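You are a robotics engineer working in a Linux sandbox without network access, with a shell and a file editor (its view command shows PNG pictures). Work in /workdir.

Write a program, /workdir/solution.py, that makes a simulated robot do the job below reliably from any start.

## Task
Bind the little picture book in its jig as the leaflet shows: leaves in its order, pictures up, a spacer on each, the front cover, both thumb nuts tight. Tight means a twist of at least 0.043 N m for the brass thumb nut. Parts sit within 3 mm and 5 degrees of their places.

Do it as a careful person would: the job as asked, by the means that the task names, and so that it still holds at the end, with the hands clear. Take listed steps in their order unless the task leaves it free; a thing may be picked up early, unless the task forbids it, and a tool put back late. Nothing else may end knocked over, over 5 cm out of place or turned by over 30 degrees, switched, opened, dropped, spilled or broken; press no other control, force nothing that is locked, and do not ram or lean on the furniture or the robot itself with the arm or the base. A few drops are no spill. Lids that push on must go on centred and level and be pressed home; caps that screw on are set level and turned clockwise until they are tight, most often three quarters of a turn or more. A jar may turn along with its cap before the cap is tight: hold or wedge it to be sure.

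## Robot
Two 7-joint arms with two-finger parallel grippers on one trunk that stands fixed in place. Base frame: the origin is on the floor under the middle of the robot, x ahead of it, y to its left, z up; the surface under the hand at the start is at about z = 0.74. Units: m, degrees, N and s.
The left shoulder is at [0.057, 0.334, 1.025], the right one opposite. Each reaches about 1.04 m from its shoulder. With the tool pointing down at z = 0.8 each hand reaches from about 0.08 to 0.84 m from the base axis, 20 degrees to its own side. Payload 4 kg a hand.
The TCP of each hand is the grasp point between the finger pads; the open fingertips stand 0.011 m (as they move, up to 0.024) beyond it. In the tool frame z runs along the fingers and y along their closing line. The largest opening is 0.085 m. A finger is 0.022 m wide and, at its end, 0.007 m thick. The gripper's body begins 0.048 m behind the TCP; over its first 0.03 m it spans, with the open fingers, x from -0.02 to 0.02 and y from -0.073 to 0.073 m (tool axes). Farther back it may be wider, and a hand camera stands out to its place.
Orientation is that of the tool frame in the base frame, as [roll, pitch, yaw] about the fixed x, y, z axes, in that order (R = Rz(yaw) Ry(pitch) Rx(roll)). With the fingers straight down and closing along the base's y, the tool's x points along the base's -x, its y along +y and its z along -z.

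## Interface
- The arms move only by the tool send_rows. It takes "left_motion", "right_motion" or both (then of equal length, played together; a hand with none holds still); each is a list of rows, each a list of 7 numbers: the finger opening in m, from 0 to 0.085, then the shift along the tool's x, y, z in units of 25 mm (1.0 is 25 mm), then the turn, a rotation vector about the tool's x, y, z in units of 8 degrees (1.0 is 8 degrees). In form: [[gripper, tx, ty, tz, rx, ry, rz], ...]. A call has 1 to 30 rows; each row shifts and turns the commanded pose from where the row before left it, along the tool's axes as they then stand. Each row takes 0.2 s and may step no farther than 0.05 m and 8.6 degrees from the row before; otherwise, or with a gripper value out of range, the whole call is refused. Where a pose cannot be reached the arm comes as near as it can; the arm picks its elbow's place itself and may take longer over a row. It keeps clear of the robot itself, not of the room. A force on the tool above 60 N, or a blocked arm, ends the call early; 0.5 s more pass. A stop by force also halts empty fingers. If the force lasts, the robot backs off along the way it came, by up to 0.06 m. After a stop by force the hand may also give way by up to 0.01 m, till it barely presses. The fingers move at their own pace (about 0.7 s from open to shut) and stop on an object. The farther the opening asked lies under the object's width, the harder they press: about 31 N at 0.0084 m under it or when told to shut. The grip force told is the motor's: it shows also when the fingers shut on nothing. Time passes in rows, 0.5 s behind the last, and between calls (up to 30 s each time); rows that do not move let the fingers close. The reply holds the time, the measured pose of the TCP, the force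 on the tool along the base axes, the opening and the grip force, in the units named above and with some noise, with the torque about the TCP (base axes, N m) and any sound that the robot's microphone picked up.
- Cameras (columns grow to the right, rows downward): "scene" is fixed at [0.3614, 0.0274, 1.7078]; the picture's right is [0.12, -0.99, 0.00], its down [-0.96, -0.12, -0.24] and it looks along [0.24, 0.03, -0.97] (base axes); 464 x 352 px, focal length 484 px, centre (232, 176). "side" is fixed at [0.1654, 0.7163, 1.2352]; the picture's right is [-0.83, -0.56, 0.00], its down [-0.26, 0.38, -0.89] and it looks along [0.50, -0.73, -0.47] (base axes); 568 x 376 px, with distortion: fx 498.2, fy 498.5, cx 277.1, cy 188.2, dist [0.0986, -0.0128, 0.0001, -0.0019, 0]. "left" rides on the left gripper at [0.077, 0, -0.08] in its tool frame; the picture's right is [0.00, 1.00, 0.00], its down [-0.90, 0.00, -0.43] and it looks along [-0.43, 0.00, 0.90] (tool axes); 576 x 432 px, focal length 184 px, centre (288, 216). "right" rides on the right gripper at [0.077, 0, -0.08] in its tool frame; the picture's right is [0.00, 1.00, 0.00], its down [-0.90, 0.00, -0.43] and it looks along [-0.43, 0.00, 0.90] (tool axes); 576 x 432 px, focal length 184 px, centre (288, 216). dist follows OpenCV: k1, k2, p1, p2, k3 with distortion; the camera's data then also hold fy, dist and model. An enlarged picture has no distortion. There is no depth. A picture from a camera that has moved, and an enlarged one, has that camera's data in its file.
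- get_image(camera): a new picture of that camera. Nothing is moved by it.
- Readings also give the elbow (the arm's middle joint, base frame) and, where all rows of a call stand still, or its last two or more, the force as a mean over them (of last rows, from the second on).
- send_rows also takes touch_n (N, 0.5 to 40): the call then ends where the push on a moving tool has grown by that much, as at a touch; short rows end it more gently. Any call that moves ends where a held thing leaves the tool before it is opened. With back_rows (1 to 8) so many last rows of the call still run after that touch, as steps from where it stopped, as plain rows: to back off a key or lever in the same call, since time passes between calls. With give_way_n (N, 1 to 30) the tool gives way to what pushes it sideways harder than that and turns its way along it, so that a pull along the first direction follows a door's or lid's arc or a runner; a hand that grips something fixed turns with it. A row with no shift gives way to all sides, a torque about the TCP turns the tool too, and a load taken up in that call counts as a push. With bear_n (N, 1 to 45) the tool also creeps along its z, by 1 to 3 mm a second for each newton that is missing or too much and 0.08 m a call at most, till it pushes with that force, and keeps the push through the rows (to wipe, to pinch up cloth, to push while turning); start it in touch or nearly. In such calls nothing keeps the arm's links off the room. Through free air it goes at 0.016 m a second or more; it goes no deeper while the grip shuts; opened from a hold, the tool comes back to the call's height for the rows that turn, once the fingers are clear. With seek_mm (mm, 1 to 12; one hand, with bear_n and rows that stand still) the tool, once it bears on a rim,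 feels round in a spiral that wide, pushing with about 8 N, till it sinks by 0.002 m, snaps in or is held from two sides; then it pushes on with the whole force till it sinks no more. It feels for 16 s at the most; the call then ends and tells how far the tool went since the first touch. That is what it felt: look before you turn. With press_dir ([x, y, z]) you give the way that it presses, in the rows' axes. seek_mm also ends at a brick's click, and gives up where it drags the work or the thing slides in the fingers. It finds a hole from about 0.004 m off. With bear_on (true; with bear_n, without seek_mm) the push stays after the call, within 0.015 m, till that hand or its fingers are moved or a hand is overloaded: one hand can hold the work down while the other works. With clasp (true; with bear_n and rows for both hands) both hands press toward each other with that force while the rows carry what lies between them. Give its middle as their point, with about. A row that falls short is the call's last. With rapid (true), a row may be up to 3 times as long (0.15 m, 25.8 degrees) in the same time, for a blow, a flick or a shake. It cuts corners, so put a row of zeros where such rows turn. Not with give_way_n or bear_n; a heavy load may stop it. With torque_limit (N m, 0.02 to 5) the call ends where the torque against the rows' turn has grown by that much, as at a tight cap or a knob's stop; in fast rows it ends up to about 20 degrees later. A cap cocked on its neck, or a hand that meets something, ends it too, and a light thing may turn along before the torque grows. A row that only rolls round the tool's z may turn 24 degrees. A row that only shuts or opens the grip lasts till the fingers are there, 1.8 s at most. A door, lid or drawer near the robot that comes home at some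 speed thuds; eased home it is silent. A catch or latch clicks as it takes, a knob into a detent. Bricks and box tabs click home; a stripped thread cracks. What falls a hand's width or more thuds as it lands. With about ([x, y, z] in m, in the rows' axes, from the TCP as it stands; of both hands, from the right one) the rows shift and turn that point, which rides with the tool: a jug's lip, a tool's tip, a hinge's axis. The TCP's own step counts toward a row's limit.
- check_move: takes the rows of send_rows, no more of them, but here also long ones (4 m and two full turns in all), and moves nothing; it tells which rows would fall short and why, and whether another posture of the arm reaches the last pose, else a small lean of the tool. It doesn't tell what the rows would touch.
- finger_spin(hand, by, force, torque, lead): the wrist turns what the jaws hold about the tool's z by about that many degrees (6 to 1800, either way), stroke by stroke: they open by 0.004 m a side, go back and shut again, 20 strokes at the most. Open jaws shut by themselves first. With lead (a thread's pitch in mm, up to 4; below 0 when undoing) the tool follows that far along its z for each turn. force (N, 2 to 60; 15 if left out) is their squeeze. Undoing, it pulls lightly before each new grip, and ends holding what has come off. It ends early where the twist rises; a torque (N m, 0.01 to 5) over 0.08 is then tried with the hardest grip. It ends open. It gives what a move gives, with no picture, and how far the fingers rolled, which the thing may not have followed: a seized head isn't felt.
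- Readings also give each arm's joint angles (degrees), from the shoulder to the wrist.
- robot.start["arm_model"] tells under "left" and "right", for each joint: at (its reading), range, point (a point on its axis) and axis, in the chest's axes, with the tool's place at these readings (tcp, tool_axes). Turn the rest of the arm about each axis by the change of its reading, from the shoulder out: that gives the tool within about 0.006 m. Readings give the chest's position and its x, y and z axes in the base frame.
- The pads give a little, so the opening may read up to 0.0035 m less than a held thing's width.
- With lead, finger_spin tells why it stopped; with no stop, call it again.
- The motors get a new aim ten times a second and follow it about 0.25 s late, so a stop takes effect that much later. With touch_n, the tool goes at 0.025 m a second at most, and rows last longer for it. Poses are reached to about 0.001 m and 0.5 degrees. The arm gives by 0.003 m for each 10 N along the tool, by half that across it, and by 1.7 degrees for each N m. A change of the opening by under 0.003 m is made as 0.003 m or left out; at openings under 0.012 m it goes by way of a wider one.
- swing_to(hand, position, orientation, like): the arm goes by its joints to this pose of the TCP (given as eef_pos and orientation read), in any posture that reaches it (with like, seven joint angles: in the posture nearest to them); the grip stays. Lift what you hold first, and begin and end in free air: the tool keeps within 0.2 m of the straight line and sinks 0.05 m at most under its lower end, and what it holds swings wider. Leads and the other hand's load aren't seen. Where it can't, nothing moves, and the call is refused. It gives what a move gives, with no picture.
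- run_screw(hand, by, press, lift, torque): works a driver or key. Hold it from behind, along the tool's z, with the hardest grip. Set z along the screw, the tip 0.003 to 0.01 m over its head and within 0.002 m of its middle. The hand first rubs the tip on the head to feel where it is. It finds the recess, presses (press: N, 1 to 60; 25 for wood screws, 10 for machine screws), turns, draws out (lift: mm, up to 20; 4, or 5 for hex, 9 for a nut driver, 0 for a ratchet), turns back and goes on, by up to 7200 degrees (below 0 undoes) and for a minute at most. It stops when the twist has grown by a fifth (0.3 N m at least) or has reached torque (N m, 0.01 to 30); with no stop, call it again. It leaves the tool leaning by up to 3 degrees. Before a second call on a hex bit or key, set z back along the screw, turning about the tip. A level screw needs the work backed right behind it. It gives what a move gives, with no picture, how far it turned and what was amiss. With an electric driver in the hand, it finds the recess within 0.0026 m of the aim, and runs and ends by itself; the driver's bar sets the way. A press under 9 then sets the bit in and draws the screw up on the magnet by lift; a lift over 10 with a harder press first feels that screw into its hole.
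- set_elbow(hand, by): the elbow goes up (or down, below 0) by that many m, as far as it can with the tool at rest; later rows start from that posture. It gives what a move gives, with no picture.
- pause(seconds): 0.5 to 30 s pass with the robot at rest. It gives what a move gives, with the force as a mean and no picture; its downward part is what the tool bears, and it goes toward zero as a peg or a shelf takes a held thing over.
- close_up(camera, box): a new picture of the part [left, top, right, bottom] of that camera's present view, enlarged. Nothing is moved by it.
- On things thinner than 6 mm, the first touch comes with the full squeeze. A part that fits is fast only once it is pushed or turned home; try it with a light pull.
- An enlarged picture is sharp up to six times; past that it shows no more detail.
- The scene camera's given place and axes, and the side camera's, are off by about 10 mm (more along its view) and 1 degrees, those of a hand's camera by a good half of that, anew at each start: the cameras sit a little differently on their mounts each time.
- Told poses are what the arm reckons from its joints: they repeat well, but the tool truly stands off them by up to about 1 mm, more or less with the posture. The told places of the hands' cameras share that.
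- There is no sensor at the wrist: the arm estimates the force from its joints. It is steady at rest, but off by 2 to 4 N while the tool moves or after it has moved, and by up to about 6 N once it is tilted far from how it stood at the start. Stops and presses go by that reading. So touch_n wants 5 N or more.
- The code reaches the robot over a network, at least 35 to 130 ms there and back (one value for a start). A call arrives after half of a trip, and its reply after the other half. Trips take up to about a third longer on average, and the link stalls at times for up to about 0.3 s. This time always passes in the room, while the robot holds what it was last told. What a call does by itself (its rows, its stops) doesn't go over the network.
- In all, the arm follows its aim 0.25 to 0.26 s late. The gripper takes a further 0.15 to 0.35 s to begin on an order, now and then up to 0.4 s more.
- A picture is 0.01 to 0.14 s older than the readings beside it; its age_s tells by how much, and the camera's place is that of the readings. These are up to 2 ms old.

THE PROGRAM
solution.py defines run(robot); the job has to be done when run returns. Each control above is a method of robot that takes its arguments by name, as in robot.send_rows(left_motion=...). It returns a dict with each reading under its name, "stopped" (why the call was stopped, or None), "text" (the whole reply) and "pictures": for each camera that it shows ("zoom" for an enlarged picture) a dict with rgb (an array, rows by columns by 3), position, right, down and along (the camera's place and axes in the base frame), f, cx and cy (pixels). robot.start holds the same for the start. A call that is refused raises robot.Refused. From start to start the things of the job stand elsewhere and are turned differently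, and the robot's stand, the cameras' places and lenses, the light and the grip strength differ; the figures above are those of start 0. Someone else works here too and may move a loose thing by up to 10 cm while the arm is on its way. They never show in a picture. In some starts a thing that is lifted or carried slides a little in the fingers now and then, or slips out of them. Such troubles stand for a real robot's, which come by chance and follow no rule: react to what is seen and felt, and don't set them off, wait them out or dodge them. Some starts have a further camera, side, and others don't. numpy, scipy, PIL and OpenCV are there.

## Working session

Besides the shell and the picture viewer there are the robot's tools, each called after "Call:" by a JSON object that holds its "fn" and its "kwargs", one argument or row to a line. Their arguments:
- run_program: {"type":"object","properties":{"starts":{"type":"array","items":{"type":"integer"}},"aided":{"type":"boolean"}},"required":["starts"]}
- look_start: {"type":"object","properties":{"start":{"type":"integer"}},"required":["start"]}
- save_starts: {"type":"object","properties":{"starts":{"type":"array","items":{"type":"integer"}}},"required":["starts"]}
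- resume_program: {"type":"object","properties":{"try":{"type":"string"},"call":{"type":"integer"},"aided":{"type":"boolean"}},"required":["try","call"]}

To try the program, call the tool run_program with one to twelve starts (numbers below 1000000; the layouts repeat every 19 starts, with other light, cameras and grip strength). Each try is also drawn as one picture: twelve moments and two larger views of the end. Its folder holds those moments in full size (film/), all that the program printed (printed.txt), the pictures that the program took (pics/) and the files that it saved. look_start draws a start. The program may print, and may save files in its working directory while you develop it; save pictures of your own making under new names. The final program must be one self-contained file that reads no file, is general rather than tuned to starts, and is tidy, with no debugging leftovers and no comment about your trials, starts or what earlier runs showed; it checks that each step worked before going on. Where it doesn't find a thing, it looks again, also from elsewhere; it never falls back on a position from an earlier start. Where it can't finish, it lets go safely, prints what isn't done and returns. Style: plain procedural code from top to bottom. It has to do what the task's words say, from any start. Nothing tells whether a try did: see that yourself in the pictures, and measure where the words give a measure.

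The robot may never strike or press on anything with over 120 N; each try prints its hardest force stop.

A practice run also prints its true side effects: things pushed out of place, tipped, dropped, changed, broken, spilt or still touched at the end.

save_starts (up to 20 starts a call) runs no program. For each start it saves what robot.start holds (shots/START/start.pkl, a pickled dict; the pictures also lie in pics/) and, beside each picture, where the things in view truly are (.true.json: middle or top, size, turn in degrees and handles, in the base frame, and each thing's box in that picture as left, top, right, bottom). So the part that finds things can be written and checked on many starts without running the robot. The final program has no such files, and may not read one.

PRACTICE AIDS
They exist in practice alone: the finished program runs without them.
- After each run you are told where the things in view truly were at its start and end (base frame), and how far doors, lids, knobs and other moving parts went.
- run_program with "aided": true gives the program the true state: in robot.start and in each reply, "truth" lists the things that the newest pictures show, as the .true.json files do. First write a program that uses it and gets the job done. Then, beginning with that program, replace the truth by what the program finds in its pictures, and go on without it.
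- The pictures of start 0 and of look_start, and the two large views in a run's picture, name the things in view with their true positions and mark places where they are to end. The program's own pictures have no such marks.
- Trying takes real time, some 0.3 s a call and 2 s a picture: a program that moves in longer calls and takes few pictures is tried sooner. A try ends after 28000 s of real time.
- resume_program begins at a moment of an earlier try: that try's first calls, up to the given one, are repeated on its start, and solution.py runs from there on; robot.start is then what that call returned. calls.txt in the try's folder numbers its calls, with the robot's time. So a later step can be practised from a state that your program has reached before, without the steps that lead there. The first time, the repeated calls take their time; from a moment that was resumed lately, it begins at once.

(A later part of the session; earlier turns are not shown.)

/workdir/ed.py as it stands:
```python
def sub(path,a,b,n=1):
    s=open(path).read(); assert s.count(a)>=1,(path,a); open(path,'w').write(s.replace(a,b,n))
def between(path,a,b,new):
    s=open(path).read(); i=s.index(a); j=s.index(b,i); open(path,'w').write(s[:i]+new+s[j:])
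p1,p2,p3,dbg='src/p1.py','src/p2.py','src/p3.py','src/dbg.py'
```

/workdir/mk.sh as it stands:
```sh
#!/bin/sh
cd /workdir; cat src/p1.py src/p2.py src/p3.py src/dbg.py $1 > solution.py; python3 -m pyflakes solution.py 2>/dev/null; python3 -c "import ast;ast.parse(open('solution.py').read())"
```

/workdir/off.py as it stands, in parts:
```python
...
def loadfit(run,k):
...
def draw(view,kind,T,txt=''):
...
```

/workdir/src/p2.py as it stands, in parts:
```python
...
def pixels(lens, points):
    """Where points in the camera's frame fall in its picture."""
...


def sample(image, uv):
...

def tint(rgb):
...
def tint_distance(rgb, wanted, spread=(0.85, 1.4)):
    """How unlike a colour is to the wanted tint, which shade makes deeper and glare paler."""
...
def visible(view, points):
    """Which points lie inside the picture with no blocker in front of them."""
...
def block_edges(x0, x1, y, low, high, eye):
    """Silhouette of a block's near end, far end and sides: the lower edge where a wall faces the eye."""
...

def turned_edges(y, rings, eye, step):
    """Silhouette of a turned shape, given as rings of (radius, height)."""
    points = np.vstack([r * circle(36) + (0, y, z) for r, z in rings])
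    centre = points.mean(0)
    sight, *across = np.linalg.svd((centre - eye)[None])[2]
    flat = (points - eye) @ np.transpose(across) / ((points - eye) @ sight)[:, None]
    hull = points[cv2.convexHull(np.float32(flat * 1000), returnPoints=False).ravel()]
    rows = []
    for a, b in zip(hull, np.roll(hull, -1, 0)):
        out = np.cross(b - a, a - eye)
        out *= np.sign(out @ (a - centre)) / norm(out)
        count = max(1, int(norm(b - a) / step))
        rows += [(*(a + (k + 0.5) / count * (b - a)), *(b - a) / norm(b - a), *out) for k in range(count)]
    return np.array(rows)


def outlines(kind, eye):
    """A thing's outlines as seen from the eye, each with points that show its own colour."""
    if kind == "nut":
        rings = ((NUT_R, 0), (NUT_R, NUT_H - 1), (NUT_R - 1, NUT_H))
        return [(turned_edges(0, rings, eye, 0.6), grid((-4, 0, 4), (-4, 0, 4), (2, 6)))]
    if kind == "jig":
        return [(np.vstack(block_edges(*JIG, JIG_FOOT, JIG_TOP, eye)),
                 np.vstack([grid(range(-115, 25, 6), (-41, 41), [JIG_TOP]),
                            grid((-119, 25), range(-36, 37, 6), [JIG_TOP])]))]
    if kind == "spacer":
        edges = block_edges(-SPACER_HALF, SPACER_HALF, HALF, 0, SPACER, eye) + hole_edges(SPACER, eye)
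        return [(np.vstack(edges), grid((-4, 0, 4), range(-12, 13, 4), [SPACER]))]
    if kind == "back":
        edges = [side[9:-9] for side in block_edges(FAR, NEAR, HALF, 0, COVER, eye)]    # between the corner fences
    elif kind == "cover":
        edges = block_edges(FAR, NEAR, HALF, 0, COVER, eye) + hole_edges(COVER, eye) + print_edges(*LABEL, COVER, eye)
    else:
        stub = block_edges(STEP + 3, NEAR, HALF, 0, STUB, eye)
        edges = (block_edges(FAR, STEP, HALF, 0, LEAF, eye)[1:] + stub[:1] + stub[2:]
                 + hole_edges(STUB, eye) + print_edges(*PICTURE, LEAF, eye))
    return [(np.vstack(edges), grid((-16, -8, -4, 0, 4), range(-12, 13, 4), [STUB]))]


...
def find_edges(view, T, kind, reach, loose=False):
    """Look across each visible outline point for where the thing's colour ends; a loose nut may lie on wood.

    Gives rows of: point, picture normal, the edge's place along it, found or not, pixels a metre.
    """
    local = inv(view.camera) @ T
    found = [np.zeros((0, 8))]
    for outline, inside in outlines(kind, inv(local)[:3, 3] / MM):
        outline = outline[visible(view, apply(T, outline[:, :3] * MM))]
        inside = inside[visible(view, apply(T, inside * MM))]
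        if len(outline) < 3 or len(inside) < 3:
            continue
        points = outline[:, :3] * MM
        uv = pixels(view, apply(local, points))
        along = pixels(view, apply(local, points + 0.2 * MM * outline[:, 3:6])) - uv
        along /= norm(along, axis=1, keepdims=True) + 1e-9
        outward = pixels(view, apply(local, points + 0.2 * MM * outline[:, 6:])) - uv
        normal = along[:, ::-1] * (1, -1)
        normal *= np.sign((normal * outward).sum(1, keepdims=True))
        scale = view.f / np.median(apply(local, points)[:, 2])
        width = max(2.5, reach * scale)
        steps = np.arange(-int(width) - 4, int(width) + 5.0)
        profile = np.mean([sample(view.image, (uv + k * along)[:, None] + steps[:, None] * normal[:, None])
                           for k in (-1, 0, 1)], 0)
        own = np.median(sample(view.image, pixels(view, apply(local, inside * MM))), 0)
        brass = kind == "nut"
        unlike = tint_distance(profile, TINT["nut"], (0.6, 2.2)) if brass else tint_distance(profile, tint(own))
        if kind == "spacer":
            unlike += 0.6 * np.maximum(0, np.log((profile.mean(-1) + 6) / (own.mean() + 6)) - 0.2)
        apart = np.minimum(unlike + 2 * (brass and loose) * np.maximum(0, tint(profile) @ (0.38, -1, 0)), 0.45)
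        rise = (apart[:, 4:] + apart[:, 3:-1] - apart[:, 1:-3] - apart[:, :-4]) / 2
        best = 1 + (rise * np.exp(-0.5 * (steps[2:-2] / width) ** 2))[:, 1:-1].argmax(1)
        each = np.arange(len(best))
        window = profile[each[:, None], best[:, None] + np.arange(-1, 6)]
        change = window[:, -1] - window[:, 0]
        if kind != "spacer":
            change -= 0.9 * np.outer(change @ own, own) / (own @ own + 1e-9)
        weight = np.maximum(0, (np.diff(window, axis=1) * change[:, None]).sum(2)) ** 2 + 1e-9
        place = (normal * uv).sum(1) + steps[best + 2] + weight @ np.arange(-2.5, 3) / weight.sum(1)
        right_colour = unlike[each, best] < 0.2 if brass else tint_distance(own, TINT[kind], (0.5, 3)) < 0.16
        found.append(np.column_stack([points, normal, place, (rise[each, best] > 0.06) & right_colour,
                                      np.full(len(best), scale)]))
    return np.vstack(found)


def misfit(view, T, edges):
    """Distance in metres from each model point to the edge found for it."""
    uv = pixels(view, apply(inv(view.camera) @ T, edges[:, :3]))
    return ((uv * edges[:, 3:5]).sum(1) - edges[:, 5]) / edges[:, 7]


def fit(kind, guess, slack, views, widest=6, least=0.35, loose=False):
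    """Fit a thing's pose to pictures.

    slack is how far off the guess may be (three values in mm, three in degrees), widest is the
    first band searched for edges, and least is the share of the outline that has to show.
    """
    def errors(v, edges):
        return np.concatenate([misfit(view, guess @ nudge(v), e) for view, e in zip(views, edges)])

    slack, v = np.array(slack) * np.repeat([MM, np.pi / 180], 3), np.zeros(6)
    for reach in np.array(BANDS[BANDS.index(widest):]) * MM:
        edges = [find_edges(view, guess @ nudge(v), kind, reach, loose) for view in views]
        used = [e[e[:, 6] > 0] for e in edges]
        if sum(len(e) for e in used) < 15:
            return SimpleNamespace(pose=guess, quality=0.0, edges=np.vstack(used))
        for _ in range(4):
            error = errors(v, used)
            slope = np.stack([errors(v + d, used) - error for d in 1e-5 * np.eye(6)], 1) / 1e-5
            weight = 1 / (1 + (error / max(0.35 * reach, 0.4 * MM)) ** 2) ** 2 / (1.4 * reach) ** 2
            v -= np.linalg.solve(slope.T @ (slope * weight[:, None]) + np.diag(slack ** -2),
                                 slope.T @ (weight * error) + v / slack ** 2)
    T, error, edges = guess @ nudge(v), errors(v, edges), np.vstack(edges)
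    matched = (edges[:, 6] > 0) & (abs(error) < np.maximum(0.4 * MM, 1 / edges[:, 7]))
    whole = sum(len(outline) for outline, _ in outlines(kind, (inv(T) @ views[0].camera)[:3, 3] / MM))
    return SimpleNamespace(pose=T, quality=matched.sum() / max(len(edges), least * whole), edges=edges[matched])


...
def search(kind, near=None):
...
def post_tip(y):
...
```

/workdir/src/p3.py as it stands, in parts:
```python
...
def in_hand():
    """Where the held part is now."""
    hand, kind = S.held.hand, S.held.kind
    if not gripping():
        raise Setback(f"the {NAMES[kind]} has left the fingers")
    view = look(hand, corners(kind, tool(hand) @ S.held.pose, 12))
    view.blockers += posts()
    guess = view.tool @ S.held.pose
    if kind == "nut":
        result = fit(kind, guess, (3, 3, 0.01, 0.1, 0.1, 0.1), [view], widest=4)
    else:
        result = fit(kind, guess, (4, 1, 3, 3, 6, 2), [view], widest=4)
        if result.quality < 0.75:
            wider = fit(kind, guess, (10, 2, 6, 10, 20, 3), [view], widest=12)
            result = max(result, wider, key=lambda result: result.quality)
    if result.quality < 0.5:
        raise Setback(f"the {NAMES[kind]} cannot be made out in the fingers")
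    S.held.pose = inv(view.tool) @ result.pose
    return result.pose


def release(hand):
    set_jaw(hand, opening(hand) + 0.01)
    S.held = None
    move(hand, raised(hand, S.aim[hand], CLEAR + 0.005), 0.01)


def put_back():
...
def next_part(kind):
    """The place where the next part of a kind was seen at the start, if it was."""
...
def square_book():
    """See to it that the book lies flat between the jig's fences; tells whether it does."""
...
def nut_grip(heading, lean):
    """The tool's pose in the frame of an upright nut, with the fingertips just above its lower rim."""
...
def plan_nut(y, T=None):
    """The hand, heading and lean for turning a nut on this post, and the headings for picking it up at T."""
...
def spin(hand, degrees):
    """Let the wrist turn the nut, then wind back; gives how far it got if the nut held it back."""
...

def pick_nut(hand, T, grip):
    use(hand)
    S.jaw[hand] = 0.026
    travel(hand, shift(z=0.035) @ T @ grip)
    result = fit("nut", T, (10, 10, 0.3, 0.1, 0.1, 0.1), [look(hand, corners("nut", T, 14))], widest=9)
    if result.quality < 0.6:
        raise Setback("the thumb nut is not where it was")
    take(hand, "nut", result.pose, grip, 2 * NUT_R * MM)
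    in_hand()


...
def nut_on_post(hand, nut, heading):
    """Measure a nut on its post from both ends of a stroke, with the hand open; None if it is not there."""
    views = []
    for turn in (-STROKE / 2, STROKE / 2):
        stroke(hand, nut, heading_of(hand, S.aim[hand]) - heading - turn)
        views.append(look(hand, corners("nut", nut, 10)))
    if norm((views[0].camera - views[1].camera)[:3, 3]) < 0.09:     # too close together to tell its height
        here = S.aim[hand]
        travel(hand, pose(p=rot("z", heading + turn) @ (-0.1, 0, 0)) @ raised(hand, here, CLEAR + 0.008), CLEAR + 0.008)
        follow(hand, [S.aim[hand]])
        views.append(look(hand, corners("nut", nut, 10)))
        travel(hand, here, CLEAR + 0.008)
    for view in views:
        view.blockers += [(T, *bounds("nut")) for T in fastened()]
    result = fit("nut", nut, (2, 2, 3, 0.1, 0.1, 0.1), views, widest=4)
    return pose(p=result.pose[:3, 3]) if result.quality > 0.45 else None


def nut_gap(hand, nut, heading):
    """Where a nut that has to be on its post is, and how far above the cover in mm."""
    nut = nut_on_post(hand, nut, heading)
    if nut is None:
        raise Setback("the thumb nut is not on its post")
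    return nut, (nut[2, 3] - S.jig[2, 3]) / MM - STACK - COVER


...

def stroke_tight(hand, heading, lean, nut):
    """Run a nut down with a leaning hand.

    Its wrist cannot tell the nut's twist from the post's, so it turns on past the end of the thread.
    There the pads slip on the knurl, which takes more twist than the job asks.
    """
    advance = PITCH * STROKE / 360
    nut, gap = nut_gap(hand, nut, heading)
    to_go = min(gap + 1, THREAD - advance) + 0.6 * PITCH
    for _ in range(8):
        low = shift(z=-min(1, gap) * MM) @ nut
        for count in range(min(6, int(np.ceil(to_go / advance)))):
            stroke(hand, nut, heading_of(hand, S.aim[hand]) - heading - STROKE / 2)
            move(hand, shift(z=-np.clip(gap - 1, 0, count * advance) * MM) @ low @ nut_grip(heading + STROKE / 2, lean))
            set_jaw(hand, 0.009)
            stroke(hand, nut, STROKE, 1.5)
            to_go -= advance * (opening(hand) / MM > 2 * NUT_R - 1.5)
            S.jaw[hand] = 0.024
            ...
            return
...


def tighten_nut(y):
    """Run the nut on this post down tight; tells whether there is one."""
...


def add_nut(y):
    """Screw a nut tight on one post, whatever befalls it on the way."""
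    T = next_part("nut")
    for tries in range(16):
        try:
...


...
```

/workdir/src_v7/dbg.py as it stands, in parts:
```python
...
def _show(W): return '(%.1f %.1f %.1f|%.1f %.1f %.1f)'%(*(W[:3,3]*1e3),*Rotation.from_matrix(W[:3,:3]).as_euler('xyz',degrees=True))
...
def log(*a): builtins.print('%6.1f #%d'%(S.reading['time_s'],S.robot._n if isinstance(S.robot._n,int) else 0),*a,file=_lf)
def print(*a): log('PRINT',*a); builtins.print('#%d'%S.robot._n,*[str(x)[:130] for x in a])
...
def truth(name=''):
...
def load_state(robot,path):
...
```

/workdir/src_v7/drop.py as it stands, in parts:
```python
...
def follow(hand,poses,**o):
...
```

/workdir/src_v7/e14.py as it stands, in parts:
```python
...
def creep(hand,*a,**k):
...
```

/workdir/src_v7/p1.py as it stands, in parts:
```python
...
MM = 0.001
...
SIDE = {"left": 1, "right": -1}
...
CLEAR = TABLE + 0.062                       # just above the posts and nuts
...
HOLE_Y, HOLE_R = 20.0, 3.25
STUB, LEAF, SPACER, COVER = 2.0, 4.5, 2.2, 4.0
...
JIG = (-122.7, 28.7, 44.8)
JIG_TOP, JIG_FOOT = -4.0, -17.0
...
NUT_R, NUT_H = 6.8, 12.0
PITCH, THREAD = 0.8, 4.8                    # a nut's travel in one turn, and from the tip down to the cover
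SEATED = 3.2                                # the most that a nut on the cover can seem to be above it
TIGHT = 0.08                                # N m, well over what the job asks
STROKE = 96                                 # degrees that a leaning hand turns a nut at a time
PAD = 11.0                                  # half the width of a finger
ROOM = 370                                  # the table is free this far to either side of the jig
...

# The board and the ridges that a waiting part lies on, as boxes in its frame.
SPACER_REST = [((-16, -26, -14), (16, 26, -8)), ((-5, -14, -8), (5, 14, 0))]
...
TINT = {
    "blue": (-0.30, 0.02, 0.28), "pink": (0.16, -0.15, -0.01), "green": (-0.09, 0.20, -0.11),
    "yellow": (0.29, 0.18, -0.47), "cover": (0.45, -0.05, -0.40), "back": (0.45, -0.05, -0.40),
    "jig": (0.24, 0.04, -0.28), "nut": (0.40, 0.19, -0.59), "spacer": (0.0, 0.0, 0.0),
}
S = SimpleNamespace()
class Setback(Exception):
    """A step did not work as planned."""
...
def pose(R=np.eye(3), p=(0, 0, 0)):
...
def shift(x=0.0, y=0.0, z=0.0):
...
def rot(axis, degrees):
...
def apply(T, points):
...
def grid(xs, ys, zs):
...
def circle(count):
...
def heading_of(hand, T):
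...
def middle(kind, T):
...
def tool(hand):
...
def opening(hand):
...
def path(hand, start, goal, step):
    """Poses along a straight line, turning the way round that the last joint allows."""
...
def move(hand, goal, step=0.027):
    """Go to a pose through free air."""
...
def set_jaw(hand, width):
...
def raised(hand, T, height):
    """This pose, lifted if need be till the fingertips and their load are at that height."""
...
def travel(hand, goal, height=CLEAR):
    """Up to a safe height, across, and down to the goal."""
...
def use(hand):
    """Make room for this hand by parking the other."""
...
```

```bash
cd /workdir && cat > /tmp/m.py <<'E'
exec(open('/workdir/off.py').read())
ims=[]
for run,k in (('040_start129',860),('040_start129',918),('040_start129',878),('041_start129',19),('040_start129',125),('040_start129',126),('040_start116',168),('039_start105',140),('040_start113',129),('039_start108',167)):
    views,kind,guess,slack,a,res=loadfit(run,k)
    v=views[0]
    im=draw(v,kind,res,str(k)); u,w=pixels(v,apply(inv(v.camera),middle('nut',res)[None]))[0].astype(int)
    im=cv2.copyMakeBorder(im,100,100,100,100,0)[w:w+200,u+5:u+195]
    ims.append(cv2.resize(im,None,fx=2,fy=2))
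cv2.imwrite('/tmp/a.png',np.vstack([np.hstack(ims[:5]),np.hstack(ims[5:])]))
E
python3 /tmp/m.py
```

```text
(no output)
```

View /tmp/a.png

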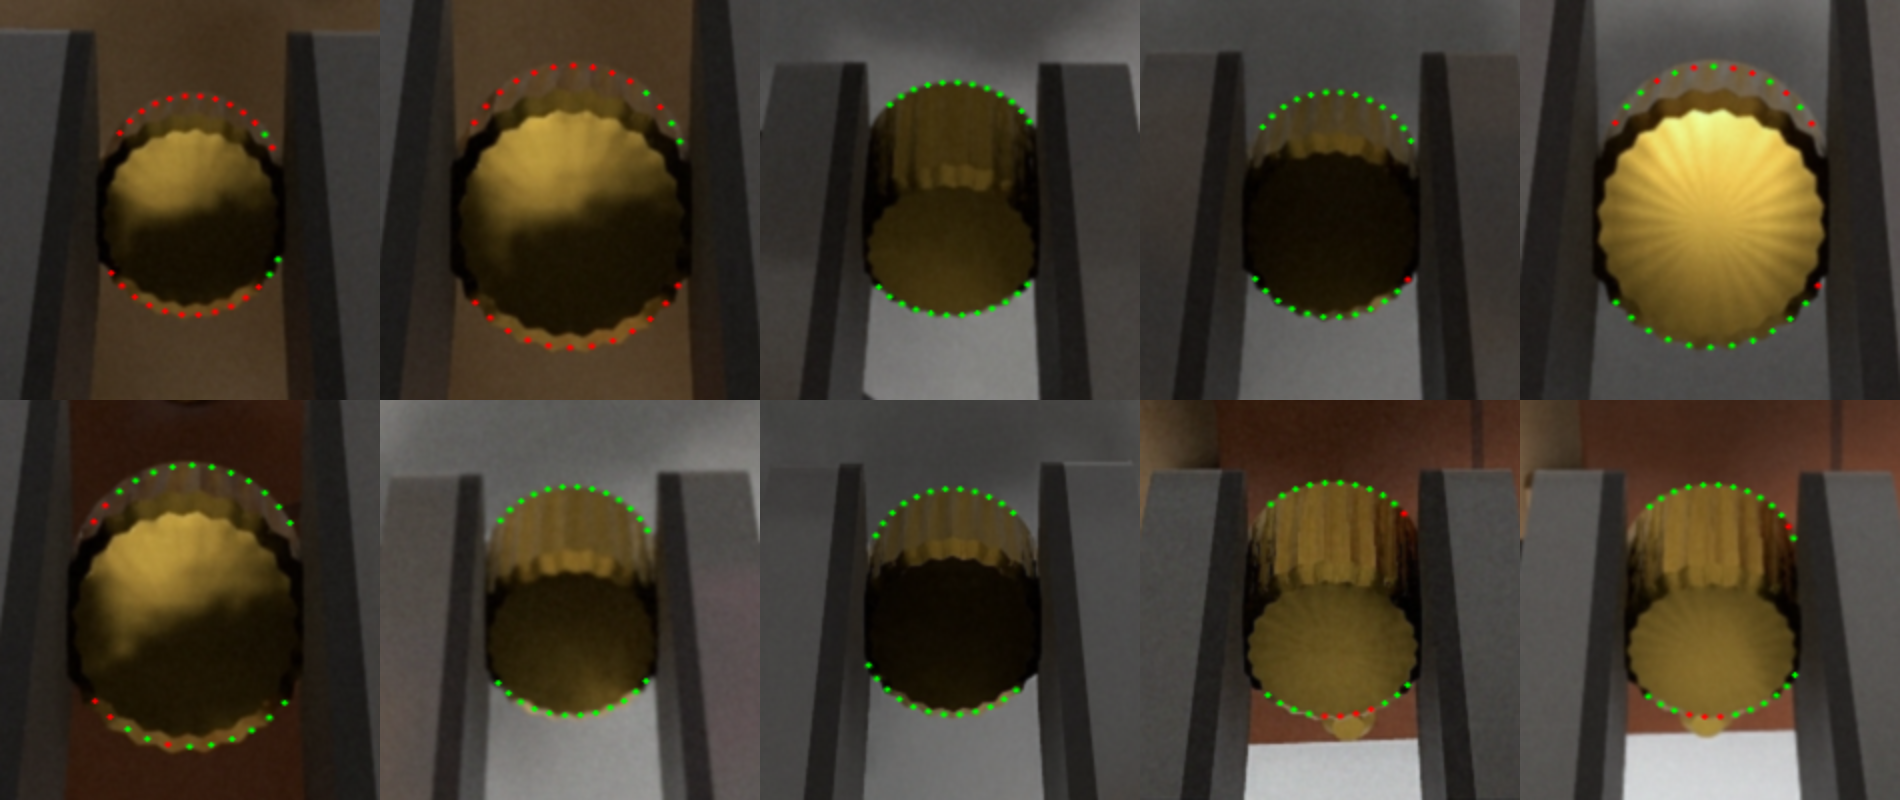

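```bash
cd /workdir && cat > /tmp/e.py <<'E'
exec(open('/workdir/ed.py').read())
sub(p2,'''    if kind == "nut":
        rings = ((NUT_R, 0), (NUT_R, NUT_H - 1), (NUT_R - 1, NUT_H))
        return [(turned_edges(0, rings, eye, 0.6), grid((-4, 0, 4), (-4, 0, 4), (2, 6)))]
    if kind == "jig":
        return [(np.vstack(block_edges(*JIG, JIG_FOOT, JIG_TOP, eye)),
                 np.vstack([grid(range(-115, 25, 6), (-41, 41), [JIG_TOP]),
                            grid((-119, 25), range(-36, 37, 6), [JIG_TOP])]))]
''','''    if kind in RINGS:
        return turned_edges(RINGS[kind], eye), grid((-4, 0, 4), (-4, 0, 4), (2, 6))
    if kind == "jig":
        border = [grid(range(-115, 25, 6), (-41, 41), [JIG_TOP]), grid((-119, 25), range(-36, 37, 6), [JIG_TOP])]
        return np.vstack(block_edges(*JIG, JIG_FOOT, JIG_TOP, eye)), np.vstack(border)
''')
sub(p2,'''        return [(np.vstack(edges), grid((-4, 0, 4), range(-12, 13, 4), [SPACER]))]''','''        return np.vstack(edges), grid((-4, 0, 4), range(-12, 13, 4), [SPACER])''')
sub(p2,'''    return [(np.vstack(edges), grid((-16, -8, -4, 0, 4), range(-12, 13, 4), [STUB]))]''','''    return np.vstack(edges), grid((-16, -8, -4, 0, 4), range(-12, 13, 4), [STUB])''')
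sub(p2,'''def outlines(kind, eye):
    """A thing's outlines as seen from the eye, each with points that show its own colour."""''','''def outline_of(kind, eye):
    """A thing's outline as seen from the eye, and points that show its own colour."""''')
sub(p2,'''def turned_edges(y, rings, eye, step):''','''def turned_edges(rings, eye):''')
sub(p2,'''r * circle(36) + (0, y, z) for''','''r * circle(36) + (0, 0, z) for''')
sub(p2,'''count = max(1, int(norm(b - a) / step))''','''count = max(1, int(norm(b - a) / 0.55))''')
between(p2,'''    local = inv(view.camera) @ T
    found = [np.zeros((0, 8))]''','def misfit','''    local = inv(view.camera) @ T
    outline, inside = outline_of(kind, inv(local)[:3, 3] / MM)
    outline = outline[visible(view, apply(T, outline[:, :3] * MM))]
    inside = inside[visible(view, apply(T, inside * MM))]
    if len(outline) < 3 or len(inside) < 3:
        return np.zeros((0, 8))
    points = outline[:, :3] * MM
    uv = pixels(view, apply(local, points))
    along = pixels(view, apply(local, points + 0.2 * MM * outline[:, 3:6])) - uv
    along /= norm(along, axis=1, keepdims=True) + 1e-9
    outward = pixels(view, apply(local, points + 0.2 * MM * outline[:, 6:])) - uv
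    normal = along[:, ::-1] * (1, -1)
    normal *= np.sign((normal * outward).sum(1, keepdims=True))
    scale = view.f / np.median(apply(local, points)[:, 2])
    width = max(2.5, reach * scale)
    steps = np.arange(-int(width) - 4, int(width) + 5.0)
    profile = np.mean([sample(view.image, (uv + k * along)[:, None] + steps[:, None] * normal[:, None])
                       for k in (-1, 0, 1)], 0)
    own = np.median(sample(view.image, pixels(view, apply(local, inside * MM))), 0)
    brass = kind in RINGS
    unlike = tint_distance(profile, TINT["nut"], (0.6, 2.2)) if brass else tint_distance(profile, tint(own))
    if kind == "spacer":
        unlike += 0.6 * np.maximum(0, np.log((profile.mean(-1) + 6) / (own.mean() + 6)) - 0.2)
    apart = np.minimum(unlike + 2 * (brass and loose) * np.maximum(0, tint(profile) @ (0.38, -1, 0)), 0.45)
    rise = (apart[:, 4:] + apart[:, 3:-1] - apart[:, 1:-3] - apart[:, :-4]) / 2
    best = 1 + (rise * np.exp(-0.5 * (steps[2:-2] / width) ** 2))[:, 1:-1].argmax(1)
    each = np.arange(len(best))
    window = profile[each[:, None], best[:, None] + np.arange(-1, 6)]
    change = window[:, -1] - window[:, 0]
    if kind != "spacer":
        change -= 0.9 * np.outer(change @ own, own) / (own @ own + 1e-9)
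    weight = np.maximum(0, (np.diff(window, axis=1) * change[:, None]).sum(2)) ** 2 + 1e-9
    place = (normal * uv).sum(1) + steps[best + 2] + weight @ np.arange(-2.5, 3) / weight.sum(1)
    right_colour = unlike[each, best] < 0.2 if brass else tint_distance(own, TINT[kind], (0.5, 3)) < 0.16
    found = (rise[each, best] > 0.06) & right_colour
    return np.column_stack([points, normal, place, found, np.full(len(best), scale)])


''')
sub(p2,'''    whole = sum(len(outline) for outline, _ in outlines(kind, (inv(T) @ views[0].camera)[:3, 3] / MM))''','''    whole = len(outline_of(kind, (inv(T) @ views[0].camera)[:3, 3] / MM)[0])''')
sub(p1,'''# The board and the ridges''','''# A nut's shape as rings of (radius, height). From steeply above, its side mirrors the book and only its crown shows.
RINGS = {"nut": ((NUT_R, 0), (NUT_R, NUT_H - 1), (NUT_R - 1, NUT_H)), "crown": ((6.95, NUT_H - 1), (5.95, NUT_H))}

# The board and the ridges''')
between(p3,'''    if norm((views[0].camera - views[1].camera)''','def nut_gap','''    result = fit("crown", nut, (2, 2, 6, 0.1, 0.1, 0.1), views, widest=4, loose=True)
    return pose(p=result.pose[:3, 3]) if result.quality > 0.45 else None


''')
sub(p3,'''        result = fit(kind, guess, (3, 3, 0.01, 0.1, 0.1, 0.1), [view], widest=4)
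    else:
        result = fit(kind, guess, (4, 1, 3, 3, 6, 2), [view], widest=4)
        if result.quality < 0.75:
            wider = fit(kind, guess, (10, 2, 6, 10, 20, 3), [view], widest=12)
            result = max(result, wider, key=lambda result: result.quality)
''','''        results = [fit(shape, guess, (3, 3, 0.01, 0.1, 0.1, 0.1), [view], widest=4, loose=shape == "crown")
                   for shape in RINGS]
    else:
        results = [fit(kind, guess, (4, 1, 3, 3, 6, 2), [view], widest=4)]
        if results[0].quality < 0.75:
            results.append(fit(kind, guess, (10, 2, 6, 10, 20, 3), [view], widest=12))
    result = max(results, key=lambda result: result.quality)
''')
E
python3 /tmp/e.py; cat > /tmp/n4.py <<'E'
exec(open('/workdir/off.py').read())
import re
from multiprocessing import Pool
data=[]
for run in sorted(os.path.basename(d) for d in glob.glob('/workdir/runs/03[89]_*')+glob.glob('/workdir/runs/04[01]_*')):
    n=0
    for l in open('/workdir/runs/%s/log.txt'%run):
        m=re.search(r'fit(\d+) (spot|examine|pick_nut) nut q (\S+)',l)
        if m and n<120: data.append((run,int(m.group(1)),m.group(2),float(m.group(3)))); n+=1
print(len(data))
_te=turned_edges; import inspect
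src=open('/workdir/src/p2.py').read(); i=src.index('def turned_edges'); exec(src[i:src.index('def outline_of')].replace('0.55','0.6').replace('turned_edges','old_edges'))
def one(a):
    run,k,fn,q=a
    views,kind,guess,slack,_,res=loadfit(run,k); out=[]
    for f in (old_edges,_te):
        globals()['turned_edges']=f
        out.append(fit(kind,guess,slack,views,widest=6 if fn=='spot' else 9,loose=fn!='pick_nut'))
    return fn,out[0].quality,out[1].quality,norm(middle('nut',out[0].pose)-middle('nut',out[1].pose))*1e3,run,k
with Pool(2) as p: R=p.map(one,data)
for fn in ('spot','examine','pick_nut'):
    E=np.array([r[1:4] for r in R if r[0]==fn])
    for lo,hi in ((0,.3),(.3,.5),(.5,.62),(.62,.75),(.75,.9),(.9,1.1)):
        m=(E[:,0]>=lo)&(E[:,0]<hi)
        if m.any(): print(fn,lo,hi,m.sum(),'new q mean %.2f (old %.2f) min %.2f max %.2f'%(E[m,1].mean(),E[m,0].mean(),E[m,1].min(),E[m,1].max()),'d %.1f'%np.median(E[m,2]))
E
time python3 /tmp/n4.py
```

```text
1798
spot 0 0.3 434 new q mean 0.13 (old 0.11) min 0.00 max 0.54 d 0.8
spot 0.3 0.5 357 new q mean 0.39 (old 0.38) min 0.20 max 0.81 d 0.7
spot 0.5 0.62 79 new q mean 0.54 (old 0.55) min 0.38 max 0.78 d 0.7
spot 0.62 0.75 34 new q mean 0.65 (old 0.68) min 0.46 max 0.87 d 0.9
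spot 0.75 0.9 73 new q mean 0.86 (old 0.84) min 0.68 max 1.00 d 0.4
spot 0.9 1.1 161 new q mean 0.98 (old 0.98) min 0.86 max 1.00 d 0.6
examine 0 0.3 61 new q mean 0.23 (old 0.22) min 0.12 max 0.74 d 1.8
examine 0.3 0.5 279 new q mean 0.39 (old 0.40) min 0.22 max 0.81 d 0.3
examine 0.5 0.62 38 new q mean 0.54 (old 0.55) min 0.36 max 0.92 d 0.4
examine 0.62 0.75 50 new q mean 0.68 (old 0.69) min 0.43 max 0.81 d 0.4
examine 0.75 0.9 77 new q mean 0.83 (old 0.82) min 0.46 max 0.96 d 0.1
examine 0.9 1.1 75 new q mean 0.96 (old 0.96) min 0.86 max 1.00 d 0.1
pick_nut 0 0.3 5 new q mean 0.00 (old 0.00) min 0.00 max 0.00 d 0.0
pick_nut 0.75 0.9 1 new q mean 0.84 (old 0.88) min 0.84 max 0.84 d 0.1
pick_nut 0.9 1.1 74 new q mean 0.99 (old 0.99) min 0.88 max 1.00 d 0.0
real	1m34.495s
user	2m54.897s
sys	0m4.092s
```

```bash
cd /workdir && cat > /tmp/e.py <<'E'
exec(open('/workdir/ed.py').read())
sub(p1,'SEATED = 3.2 ','SEATED = 2.5 ')
sub(p1,'''PAD = 11.0 ''','''OVERRUN = 0.5                               # how far past the end of the thread it goes on turning
PAD = 11.0 ''')
between(p3,'def stroke_tight','def tighten_nut','''def turn_on(hand, heading, lean, nut, degrees):
    """Take a fresh grip on a nut and turn it, bearing down so that the book stays in the jig."""
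    stroke(hand, nut, heading_of(hand, S.aim[hand]) - heading)
    move(hand, nut @ nut_grip(heading, lean))
    set_jaw(hand, 0.009)
    stroke(hand, nut, degrees, 1.5)
    if opening(hand) / MM > 2 * NUT_R - 1.5:
        S.thread_left -= PITCH * (heading - heading_of(hand, tool(hand))) / 360
    S.jaw[hand] = 0.024
    follow(hand, [S.aim[hand]] * 3 + [shift(z=0.0015) @ S.aim[hand]])


def stroke_tight(hand, heading, lean, nut):
    """Run a nut down with a leaning hand.

    Its wrist cannot tell the nut's twist from the post's, so it turns on past the end of the thread,
    in short strokes. There the pads slip on the knurl, which takes more twist than the job asks.
    """
    nut, gap = nut_gap(hand, nut, heading)
    if gap > max(0.0, S.thread_left) + SEATED:
        S.thread_left = min(gap + 1, THREAD)
    for _ in range(8):
        at_first = S.thread_left
        for _ in range(6):
            if S.thread_left > -OVERRUN:
                lower = min(gap, 1 + at_first - S.thread_left) * MM
                degrees = STROKE if S.thread_left > PITCH / 3 else STROKE / 2
                turn_on(hand, heading + STROKE / 2, lean, shift(z=-lower) @ nut, degrees)
        nut, gap = nut_gap(hand, nut, heading)
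        if gap > max(0.0, S.thread_left) + SEATED:
            raise Setback("the thumb nut stands too high")
        if S.thread_left <= -OVERRUN:
            return
    raise Setback("the thumb nut does not get tight")


''')
sub(p3,'''    S.held = None
    stroke(hand, nut, STROKE)
    release(hand)''','''    S.held = None
    stroke(hand, nut, STROKE)
    S.thread_left = THREAD - PITCH * STROKE / 360
    release(hand)''')
sub(p3,'''    T = next_part("nut")
    for tries in range(16):''','''    T, S.thread_left = next_part("nut"), THREAD
    for tries in range(16):''')
E
python3 /tmp/e.py
cat > src/e16.py <<'E'

def T3(): log('TRUTH',truth('nut'),truth('cover'),truth('jig'))
_stk=stroke
def TR(tag): t=truth(); log('TR',tag,'%.2f'%S.thread_left,[x[1:] for x in t if 'nut' in x[0] or 'back cover' in x[0]])
def stroke(hand,nut,deg,*a):
    _stk(hand,nut,deg,*a)
    if S.jaw[hand]<.012: TR(deg)
def run(robot):
    load_state(robot,'041_start129/s0')
    S.thread_left=0; y=-HOLE_Y; S.known['nut'].pop(0)
    hand, heading, lean, _ = plan_nut(y)
    S.jaw[hand]=.024
    nut=shift(z=-.007)@post_tip(y)
    for h0,deg in ((48,48),(0,48),(48,32),(48,96)):
        nut,gap=nut_gap(hand,nut,heading)
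        for k in range(7): turn_on(hand,heading+h0,lean,shift(z=-min(gap,1)*MM)@nut,deg)
        TR('rest')
    move(hand, raised(hand, S.aim[hand], CLEAR + 0.01), 0.01)
    log(square_book()); T3()
E
./mk.sh src/e16.py; sed -n 612,620p runs/041_start129/calls.txt; head -3 runs/041_start129/calls.txt; grep -n "#26[0-5] " runs/041_start129/log.txt | cut -c1-120
```

```text
612 863.5 s send_rows
613 863.7 s close_up
614 865.9 s send_rows
615 867.5 s send_rows
616 868.8 s send_rows
617 868.9 s get_image
618 869.1 s get_image
619 869.2 s get_image
620 871.9 s send_rows
1 6.5 s swing_to
2 12.9 s swing_to
3 16.9 s send_rows
285: 863.5 #260   mv r 1 (740.7 -110.6 835.4|179.6 -26.9 68.2) err [-0.15  0.98 -0.64] F [0.2, -1.3, -2.1] w 0.0244 0.2 
286: 865.9 #262   mv r 4 (778.6 -18.8 837.1|179.6 -26.9 68.2) err [0.28 0.2  0.99] F [-0.4, 0.0, 0.1] w 0.0244 0.1  
287: 867.5 #263   mv r 1 (778.4 -18.7 814.0|179.6 -26.9 68.2) err [ 0.08  0.3  -0.56] F [0.6, -0.2, -1.4] w 0.0244 0.1  
288: 867.5 #263 fit015 nut_on_post nut q 0.62 n 134 (779.7 -12.3 786.6|0.0 -0.0 0.0) d (-0.1 0.4 -0.5|0.0 -0.0 0.0) jig:
289: 867.5 #263 NUT gap 2.80
290: 868.8 #264   mv r 3 (777.6 -18.0 838.0|179.6 -26.9 68.2) err [-0.73  0.97 -0.11] F [-0.5, -1.1, -1.9] w 0.0244 0.1 
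```

Call:
{"fn": "resume_program", "kwargs": {
  "try": "runs/041_start129",
  "call": 615,
  "aided": true
}}

```text
start 129: the program ran to its end; ended at 1172 s after 198 calls; force stops 0; side effects: none; picture: runs/042_start129/film.png
truly, at the start (base frame, m): blue picture leaf middle [0.678, 0.086, 0.756], turned -11.0 degrees; card spacer middle [0.651, -0.002, 0.755], turned -88.0 degrees; pink picture leaf middle [0.754, -0.283, 0.756], turned 10.0 degrees; card spacer middle [0.653, -0.046, 0.755], turned -88.0 degrees; green picture leaf middle [0.71, 0.243, 0.756], turned -11.0 degrees; card spacer middle [0.654, -0.09, 0.755], turned -88.0 degrees; yellow picture leaf middle [0.694, 0.164, 0.756], turned -11.0 degrees; card spacer middle [0.656, -0.134, 0.755], turned -88.0 degrees; front cover middle [0.74, -0.204, 0.756], turned 10.0 degrees; brass thumb nut middle [0.592, -0.13, 0.746], turned -169.0 degrees; brass thumb nut middle [0.638, -0.241, 0.746], turned 115.0 degrees; blue pen barrel middle [0.618, -0.473, 0.794], turned -90.0 degrees; red pen barrel middle [0.66, -0.473, 0.794], turned -90.0 degrees; red pen refill middle [0.618, -0.519, 0.806], turned -90.0 degrees; purple pen barrel middle [0.702, -0.473, 0.794], turned -90.0 degrees; black pen refill middle [0.66, -0.519, 0.806], turned -90.0 degrees
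truly, at the end (base frame, m): blue picture leaf middle [0.759, -0.06, 0.764], turned -90.0 degrees; pink picture leaf middle [0.76, -0.06, 0.769], turned -90.0 degrees; green picture leaf middle [0.76, -0.06, 0.773], turned -90.0 degrees; yellow picture leaf middle [0.76, -0.061, 0.777], turned -91.0 degrees; front cover middle [0.76, -0.061, 0.782], turned -90.0 degrees; brass thumb nut middle [0.592, -0.13, 0.746], turned -169.0 degrees; brass thumb nut middle [0.78, -0.014, 0.79], turned 180.0 degrees; back cover middle [0.76, -0.061, 0.775], turned -91.0 degrees; binding jig middle [0.76, -0.06, 0.751], turned -90.0 degrees; spacer rest middle [0.653, -0.068, 0.747], turned -88.0 degrees; short leaf rest middle [0.747, -0.244, 0.747], turned -80.0 degrees; binding leaflet middle [0.933, -0.021, 0.873], turned -90.0 degrees; long leaf rest middle [0.694, 0.164, 0.747], turned -101.0 degrees; blue tape gun middle [0.579, 0.439, 0.769], turned 10.0 degrees; brown carton right bottom flap middle [0.46, 0.655, 0.744], turned to -0.0 degrees (shut 90.0, open 0.0); purple pen barrel middle [0.702, -0.473, 0.794], turned -90.0 degrees
truly, parts that move: brown carton right bottom flap turns from 90 (shut) to 0 (open) degrees: -0 at the start, -0 to -0 on the way, -0 at the end; brown carton back bottom flap turns from 90 (shut) to 0 (open) degrees: 0 at the start, 0 to 0 on the way, 0 at the end
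```

```bash
cd /workdir/runs/042_start129 && grep " TR \|NUT gap\|PRINT\|NUTZ\|RESEAT\|nut_on_post\|fit_top" log.txt | sed 's/(\[0.59[^)]*),//' | cut -c1-190
```

```text
 876.0 #5 fit001 nut_on_post crown q 0.85 n 122 (779.7 -12.9 783.7|-0.0 0.0 -0.0) d (-0.3 -0.2 0.1|-0.0 0.0 -0.0) jig: (-0.2 -19.7 22.4|-0.0 0.0 -90.0)
 876.0 #5 NUT gap 0.36
 881.8 #10 TR 48 0.00 [ ([0.779, -0.013, 0.79], 180.0, 0), ([0.759, -0.06, 0.775], -90.0, 0)]
 892.4 #16 TR 48 -0.11 [ ([0.779, -0.013, 0.79], 180.0, 0), ([0.759, -0.06, 0.775], -90.0, 0)]
 903.0 #22 TR 48 -0.21 [ ([0.78, -0.013, 0.79], 180.0, 0), ([0.759, -0.06, 0.775], -90.0, 0)]
 911.9 #28 TR 48 -0.32 [ ([0.78, -0.013, 0.79], 180.0, 0), ([0.759, -0.06, 0.775], -90.0, 0)]
 920.6 #34 TR 48 -0.43 [ ([0.78, -0.013, 0.79], 180.0, 0), ([0.759, -0.06, 0.775], -90.0, 0)]
 929.6 #40 TR 48 -0.53 [ ([0.78, -0.013, 0.79], 180.0, 0), ([0.759, -0.06, 0.775], -90.0, 0)]
 938.8 #46 TR 48 -0.64 [ ([0.779, -0.013, 0.79], 180.0, 0), ([0.759, -0.06, 0.775], -90.0, 0)]
 940.8 #48 TR rest -0.75 [ ([0.779, -0.013, 0.79], -180.0, 0), ([0.759, -0.06, 0.775], -90.0, 0)]
 947.5 #52 fit002 nut_on_post crown q 0.83 n 119 (779.7 -13.4 784.0|-0.0 0.0 -0.0) d (-0.0 -0.5 0.3|-0.0 0.0 -0.0) jig: (-0.8 -19.7 22.7|-0.0 0.0 -90.0)
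 947.5 #52 NUT gap 0.67
 955.3 #57 TR 48 -0.75 [ ([0.78, -0.014, 0.79], 180.0, 0), ([0.759, -0.061, 0.775], -90.0, 0)]
 964.4 #63 TR 48 -0.85 [ ([0.78, -0.014, 0.79], 180.0, 0), ([0.76, -0.061, 0.775], -90.0, 0)]
 973.2 #69 TR 48 -0.96 [ ([0.78, -0.014, 0.79], 180.0, 0), ([0.76, -0.061, 0.775], -90.0, 0)]
 982.3 #75 TR 48 -1.07 [ ([0.78, -0.014, 0.79], 180.0, 0), ([0.76, -0.061, 0.775], -90.0, 0)]
 991.4 #81 TR 48 -1.17 [ ([0.78, -0.014, 0.79], 180.0, 0), ([0.76, -0.061, 0.775], -90.0, 0)]
1000.1 #87 TR 48 -1.28 [ ([0.78, -0.014, 0.79], 180.0, 0), ([0.759, -0.061, 0.775], -90.0, 0)]
1009.3 #93 TR 48 -1.39 [ ([0.78, -0.014, 0.79], 180.0, 0), ([0.76, -0.061, 0.775], -91.0, 0)]
1011.2 #95 TR rest -1.49 [ ([0.78, -0.014, 0.79], 180.0, 0), ([0.759, -0.061, 0.775], -90.0, 0)]
1016.4 #99 fit003 nut_on_post crown q 0.92 n 132 (780.0 -13.7 784.8|-0.0 0.0 -0.0) d (0.3 -0.3 0.8|-0.0 0.0 -0.0) jig: (-1.1 -20.0 23.5|-0.0 0.0 -90.0)
1016.4 #99 NUT gap 1.45
1021.6 #104 TR 32 -1.49 [ ([0.78, -0.014, 0.79], 180.0, 0), ([0.76, -0.061, 0.775], -90.0, 0)]
1029.8 #110 TR 32 -1.57 [ ([0.78, -0.014, 0.79], 180.0, 0), ([0.76, -0.061, 0.775], -91.0, 0)]
1038.0 #116 TR 32 -1.64 [ ([0.78, -0.014, 0.79], 180.0, 0), ([0.76, -0.061, 0.775], -91.0, 0)]
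1046.2 #122 TR 32 -1.71 [ ([0.78, -0.014, 0.79], 180.0, 0), ([0.76, -0.061, 0.775], -91.0, 0)]
1055.8 #128 TR 32 -1.78 [ ([0.78, -0.014, 0.79], 180.0, 0), ([0.76, -0.061, 0.775], -91.0, 0)]
1064.2 #134 TR 32 -1.85 [ ([0.78, -0.014, 0.79], 180.0, 0), ([0.76, -0.061, 0.775], -91.0, 0)]
1072.4 #140 TR 32 -1.92 [ ([0.78, -0.014, 0.79], 180.0, 0), ([0.76, -0.061, 0.775], -91.0, 0)]
1074.2 #142 TR rest -1.99 [ ([0.78, -0.014, 0.79], 180.0, 0), ([0.76, -0.061, 0.775], -91.0, 0)]
1081.4 #146 fit004 nut_on_post crown q 0.90 n 129 (780.3 -13.6 784.4|-0.0 0.0 -0.0) d (0.3 0.1 -0.3|-0.0 0.0 -0.0) jig: (-1.0 -20.2 23.1|-0.0 0.0 -90.0)
1081.4 #146 NUT gap 1.11
1088.9 #151 TR 96 -1.99 [ ([0.78, -0.014, 0.79], 180.0, 0), ([0.76, -0.061, 0.775], -91.0, 0)]
1101.2 #157 TR 96 -2.20 [ ([0.78, -0.014, 0.79], 180.0, 0), ([0.76, -0.061, 0.775], -90.0, 0)]
1113.6 #163 TR 96 -2.42 [ ([0.78, -0.013, 0.79], 180.0, 0), ([0.76, -0.06, 0.775], -91.0, 0)]
1125.7 #169 TR 96 -2.63 [ ([0.78, -0.014, 0.79], 180.0, 0), ([0.76, -0.061, 0.775], -91.0, 0)]
1137.8 #175 TR 96 -2.84 [ ([0.78, -0.014, 0.79], 180.0, 0), ([0.76, -0.061, 0.775], -91.0, 0)]
1149.9 #181 TR 96 -3.06 [ ([0.78, -0.014, 0.79], 180.0, 0), ([0.76, -0.061, 0.775], -91.0, 0)]
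1162.0 #187 TR 96 -3.27 [ ([0.78, -0.014, 0.79], 180.0, 0), ([0.76, -0.061, 0.775], -91.0, 0)]
1164.0 #189 TR rest -3.49 [ ([0.78, -0.014, 0.79], 180.0, 0), ([0.76, -0.061, 0.775], -91.0, 0)]
1171.0 #196 fit006 fit_top cover q 1.00 n 237 (760.6 -13.9 779.3|-0.2 0.2 89.6) d (-0.8 -0.6 -0.2|-0.2 0.2 -0.5) jig: (-0.8 -0.6 17.8|-0.2 0.2 -0.5)
```

```bash
cd /workdir && grep "STATE s9" runs/040_start113/log.txt; cat > src/e17.py <<'E'

def TR(tag): t=truth(); log('TR',tag,'%.2f'%S.thread_left,[x[1:] for x in t if 'nut' in x[0] and x[1][2]>.77 or 'back cover' in x[0]])
_stk=stroke
def stroke(hand,nut,deg,*a):
    _stk(hand,nut,deg,*a)
    if S.jaw[hand]<.012 and not 0.5<S.thread_left<4.7: TR(deg)
_pn=plan_nut
def run(robot):
    load_state(robot,'040_start113/s9')
    y=-HOLE_Y
    def plan_nut(*a):
        h,heading,lean,picks=_pn(*a); return h,20*-SIDE[h],27,[0]
    globals()['plan_nut']=plan_nut
    add_nut(y)
    globals()['plan_nut']=_pn
    def probe(y):
        hand, heading, lean, _ = _pn(y)
        nut = shift(z=-0.007) @ post_tip(y)
        use(hand); S.jaw[hand] = 0.026
        travel(hand, shift(z=0.022) @ nut @ nut_grip(heading - STROKE / 2, 0))
        nut = nut_on_post(hand, nut, heading)
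        creep(hand, nut @ nut_grip(heading + STROKE / 2, 0))
        for way in (1,-1):
          for jaw in (.024,.009):
            set_jaw(hand,jaw)
            for k in range(8):
                follow(hand,[S.aim[hand]@pose(rot('z',way*j)) for j in (1,2,3)]); log('TQ',way,jaw,S.reading[hand+'_torque'],_show(tool(hand)))
                if jaw<.01: TR('probe')
        set_jaw(hand,.024)
        log('SPUN',spin(hand,90)); TR('spun')
        move(hand, raised(hand, S.aim[hand], CLEAR + 0.01), 0.01)
    probe(y)
    add_nut(-y); TR('upright'); probe(-y)
E
./mk.sh src/e17.py
```

```text
 330.3 #325 STATE s9
```

Call:
{"fn": "resume_program", "kwargs": {
  "try": "runs/040_start113",
  "call": 324,
  "aided": true
}}

```text
start 113: the program ran to its end; ended at 1109 s after 416 calls; force stops 0; side effects: none; picture: runs/043_start113/film.png
truly, at the start (base frame, m): blue picture leaf middle [0.578, 0.176, 0.756], turned 6.0 degrees; card spacer middle [0.465, 0.177, 0.755], turned -96.0 degrees; pink picture leaf middle [0.6, -0.172, 0.756], turned 6.0 degrees; card spacer middle [0.461, 0.134, 0.755], turned -96.0 degrees; green picture leaf middle [0.56, 0.335, 0.756], turned 6.0 degrees; card spacer middle [0.456, 0.09, 0.755], turned -96.0 degrees; yellow picture leaf middle [0.569, 0.255, 0.756], turned 6.0 degrees; card spacer middle [0.452, 0.046, 0.755], turned -96.0 degrees; front cover middle [0.593, -0.092, 0.756], turned 6.0 degrees; brass thumb nut middle [0.449, -0.004, 0.746], turned 71.0 degrees; brass thumb nut middle [0.488, -0.155, 0.746], turned 65.0 degrees; spacer rest middle [0.459, 0.112, 0.747], turned -96.0 degrees; short leaf rest middle [0.596, -0.132, 0.747], turned -84.0 degrees; blue pen barrel middle [0.468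, -0.373, 0.794], turned -90.0 degrees; red pen barrel middle [0.51, -0.373, 0.794], turned -90.0 degrees; long leaf rest middle [0.569, 0.255, 0.747], turned -84.0 degrees
truly, at the end (base frame, m): blue picture leaf middle [0.61, 0.041, 0.764], turned -87.0 degrees; card spacer middle [0.608, 0.088, 0.765], turned -87.0 degrees; pink picture leaf middle [0.611, 0.041, 0.769], turned -87.0 degrees; card spacer middle [0.608, 0.088, 0.774], turned -87.0 degrees; green picture leaf middle [0.61, 0.041, 0.773], turned -87.0 degrees; card spacer middle [0.608, 0.088, 0.778], turned -87.0 degrees; yellow picture leaf middle [0.61, 0.041, 0.777], turned -87.0 degrees; card spacer middle [0.607, 0.088, 0.769], turned -87.0 degrees; front cover middle [0.61, 0.041, 0.782], turned -88.0 degrees; brass thumb nut middle [0.588, 0.088, 0.79], turned 116.0 degrees; brass thumb nut middle [0.628, 0.089, 0.79], turned 99.0 degrees; back cover middle [0.609, 0.041, 0.775], turned -89.0 degrees; binding jig middle [0.609, 0.041, 0.751], turned -89.0 degrees; spacer rest middle [0.459, 0.112, 0.747], turned -96.0 degrees; binding leaflet middle [0.778, 0.038, 0.873], turned -89.0 degrees; long leaf rest middle [0.569, 0.255, 0.747], turned -84.0 degrees
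```

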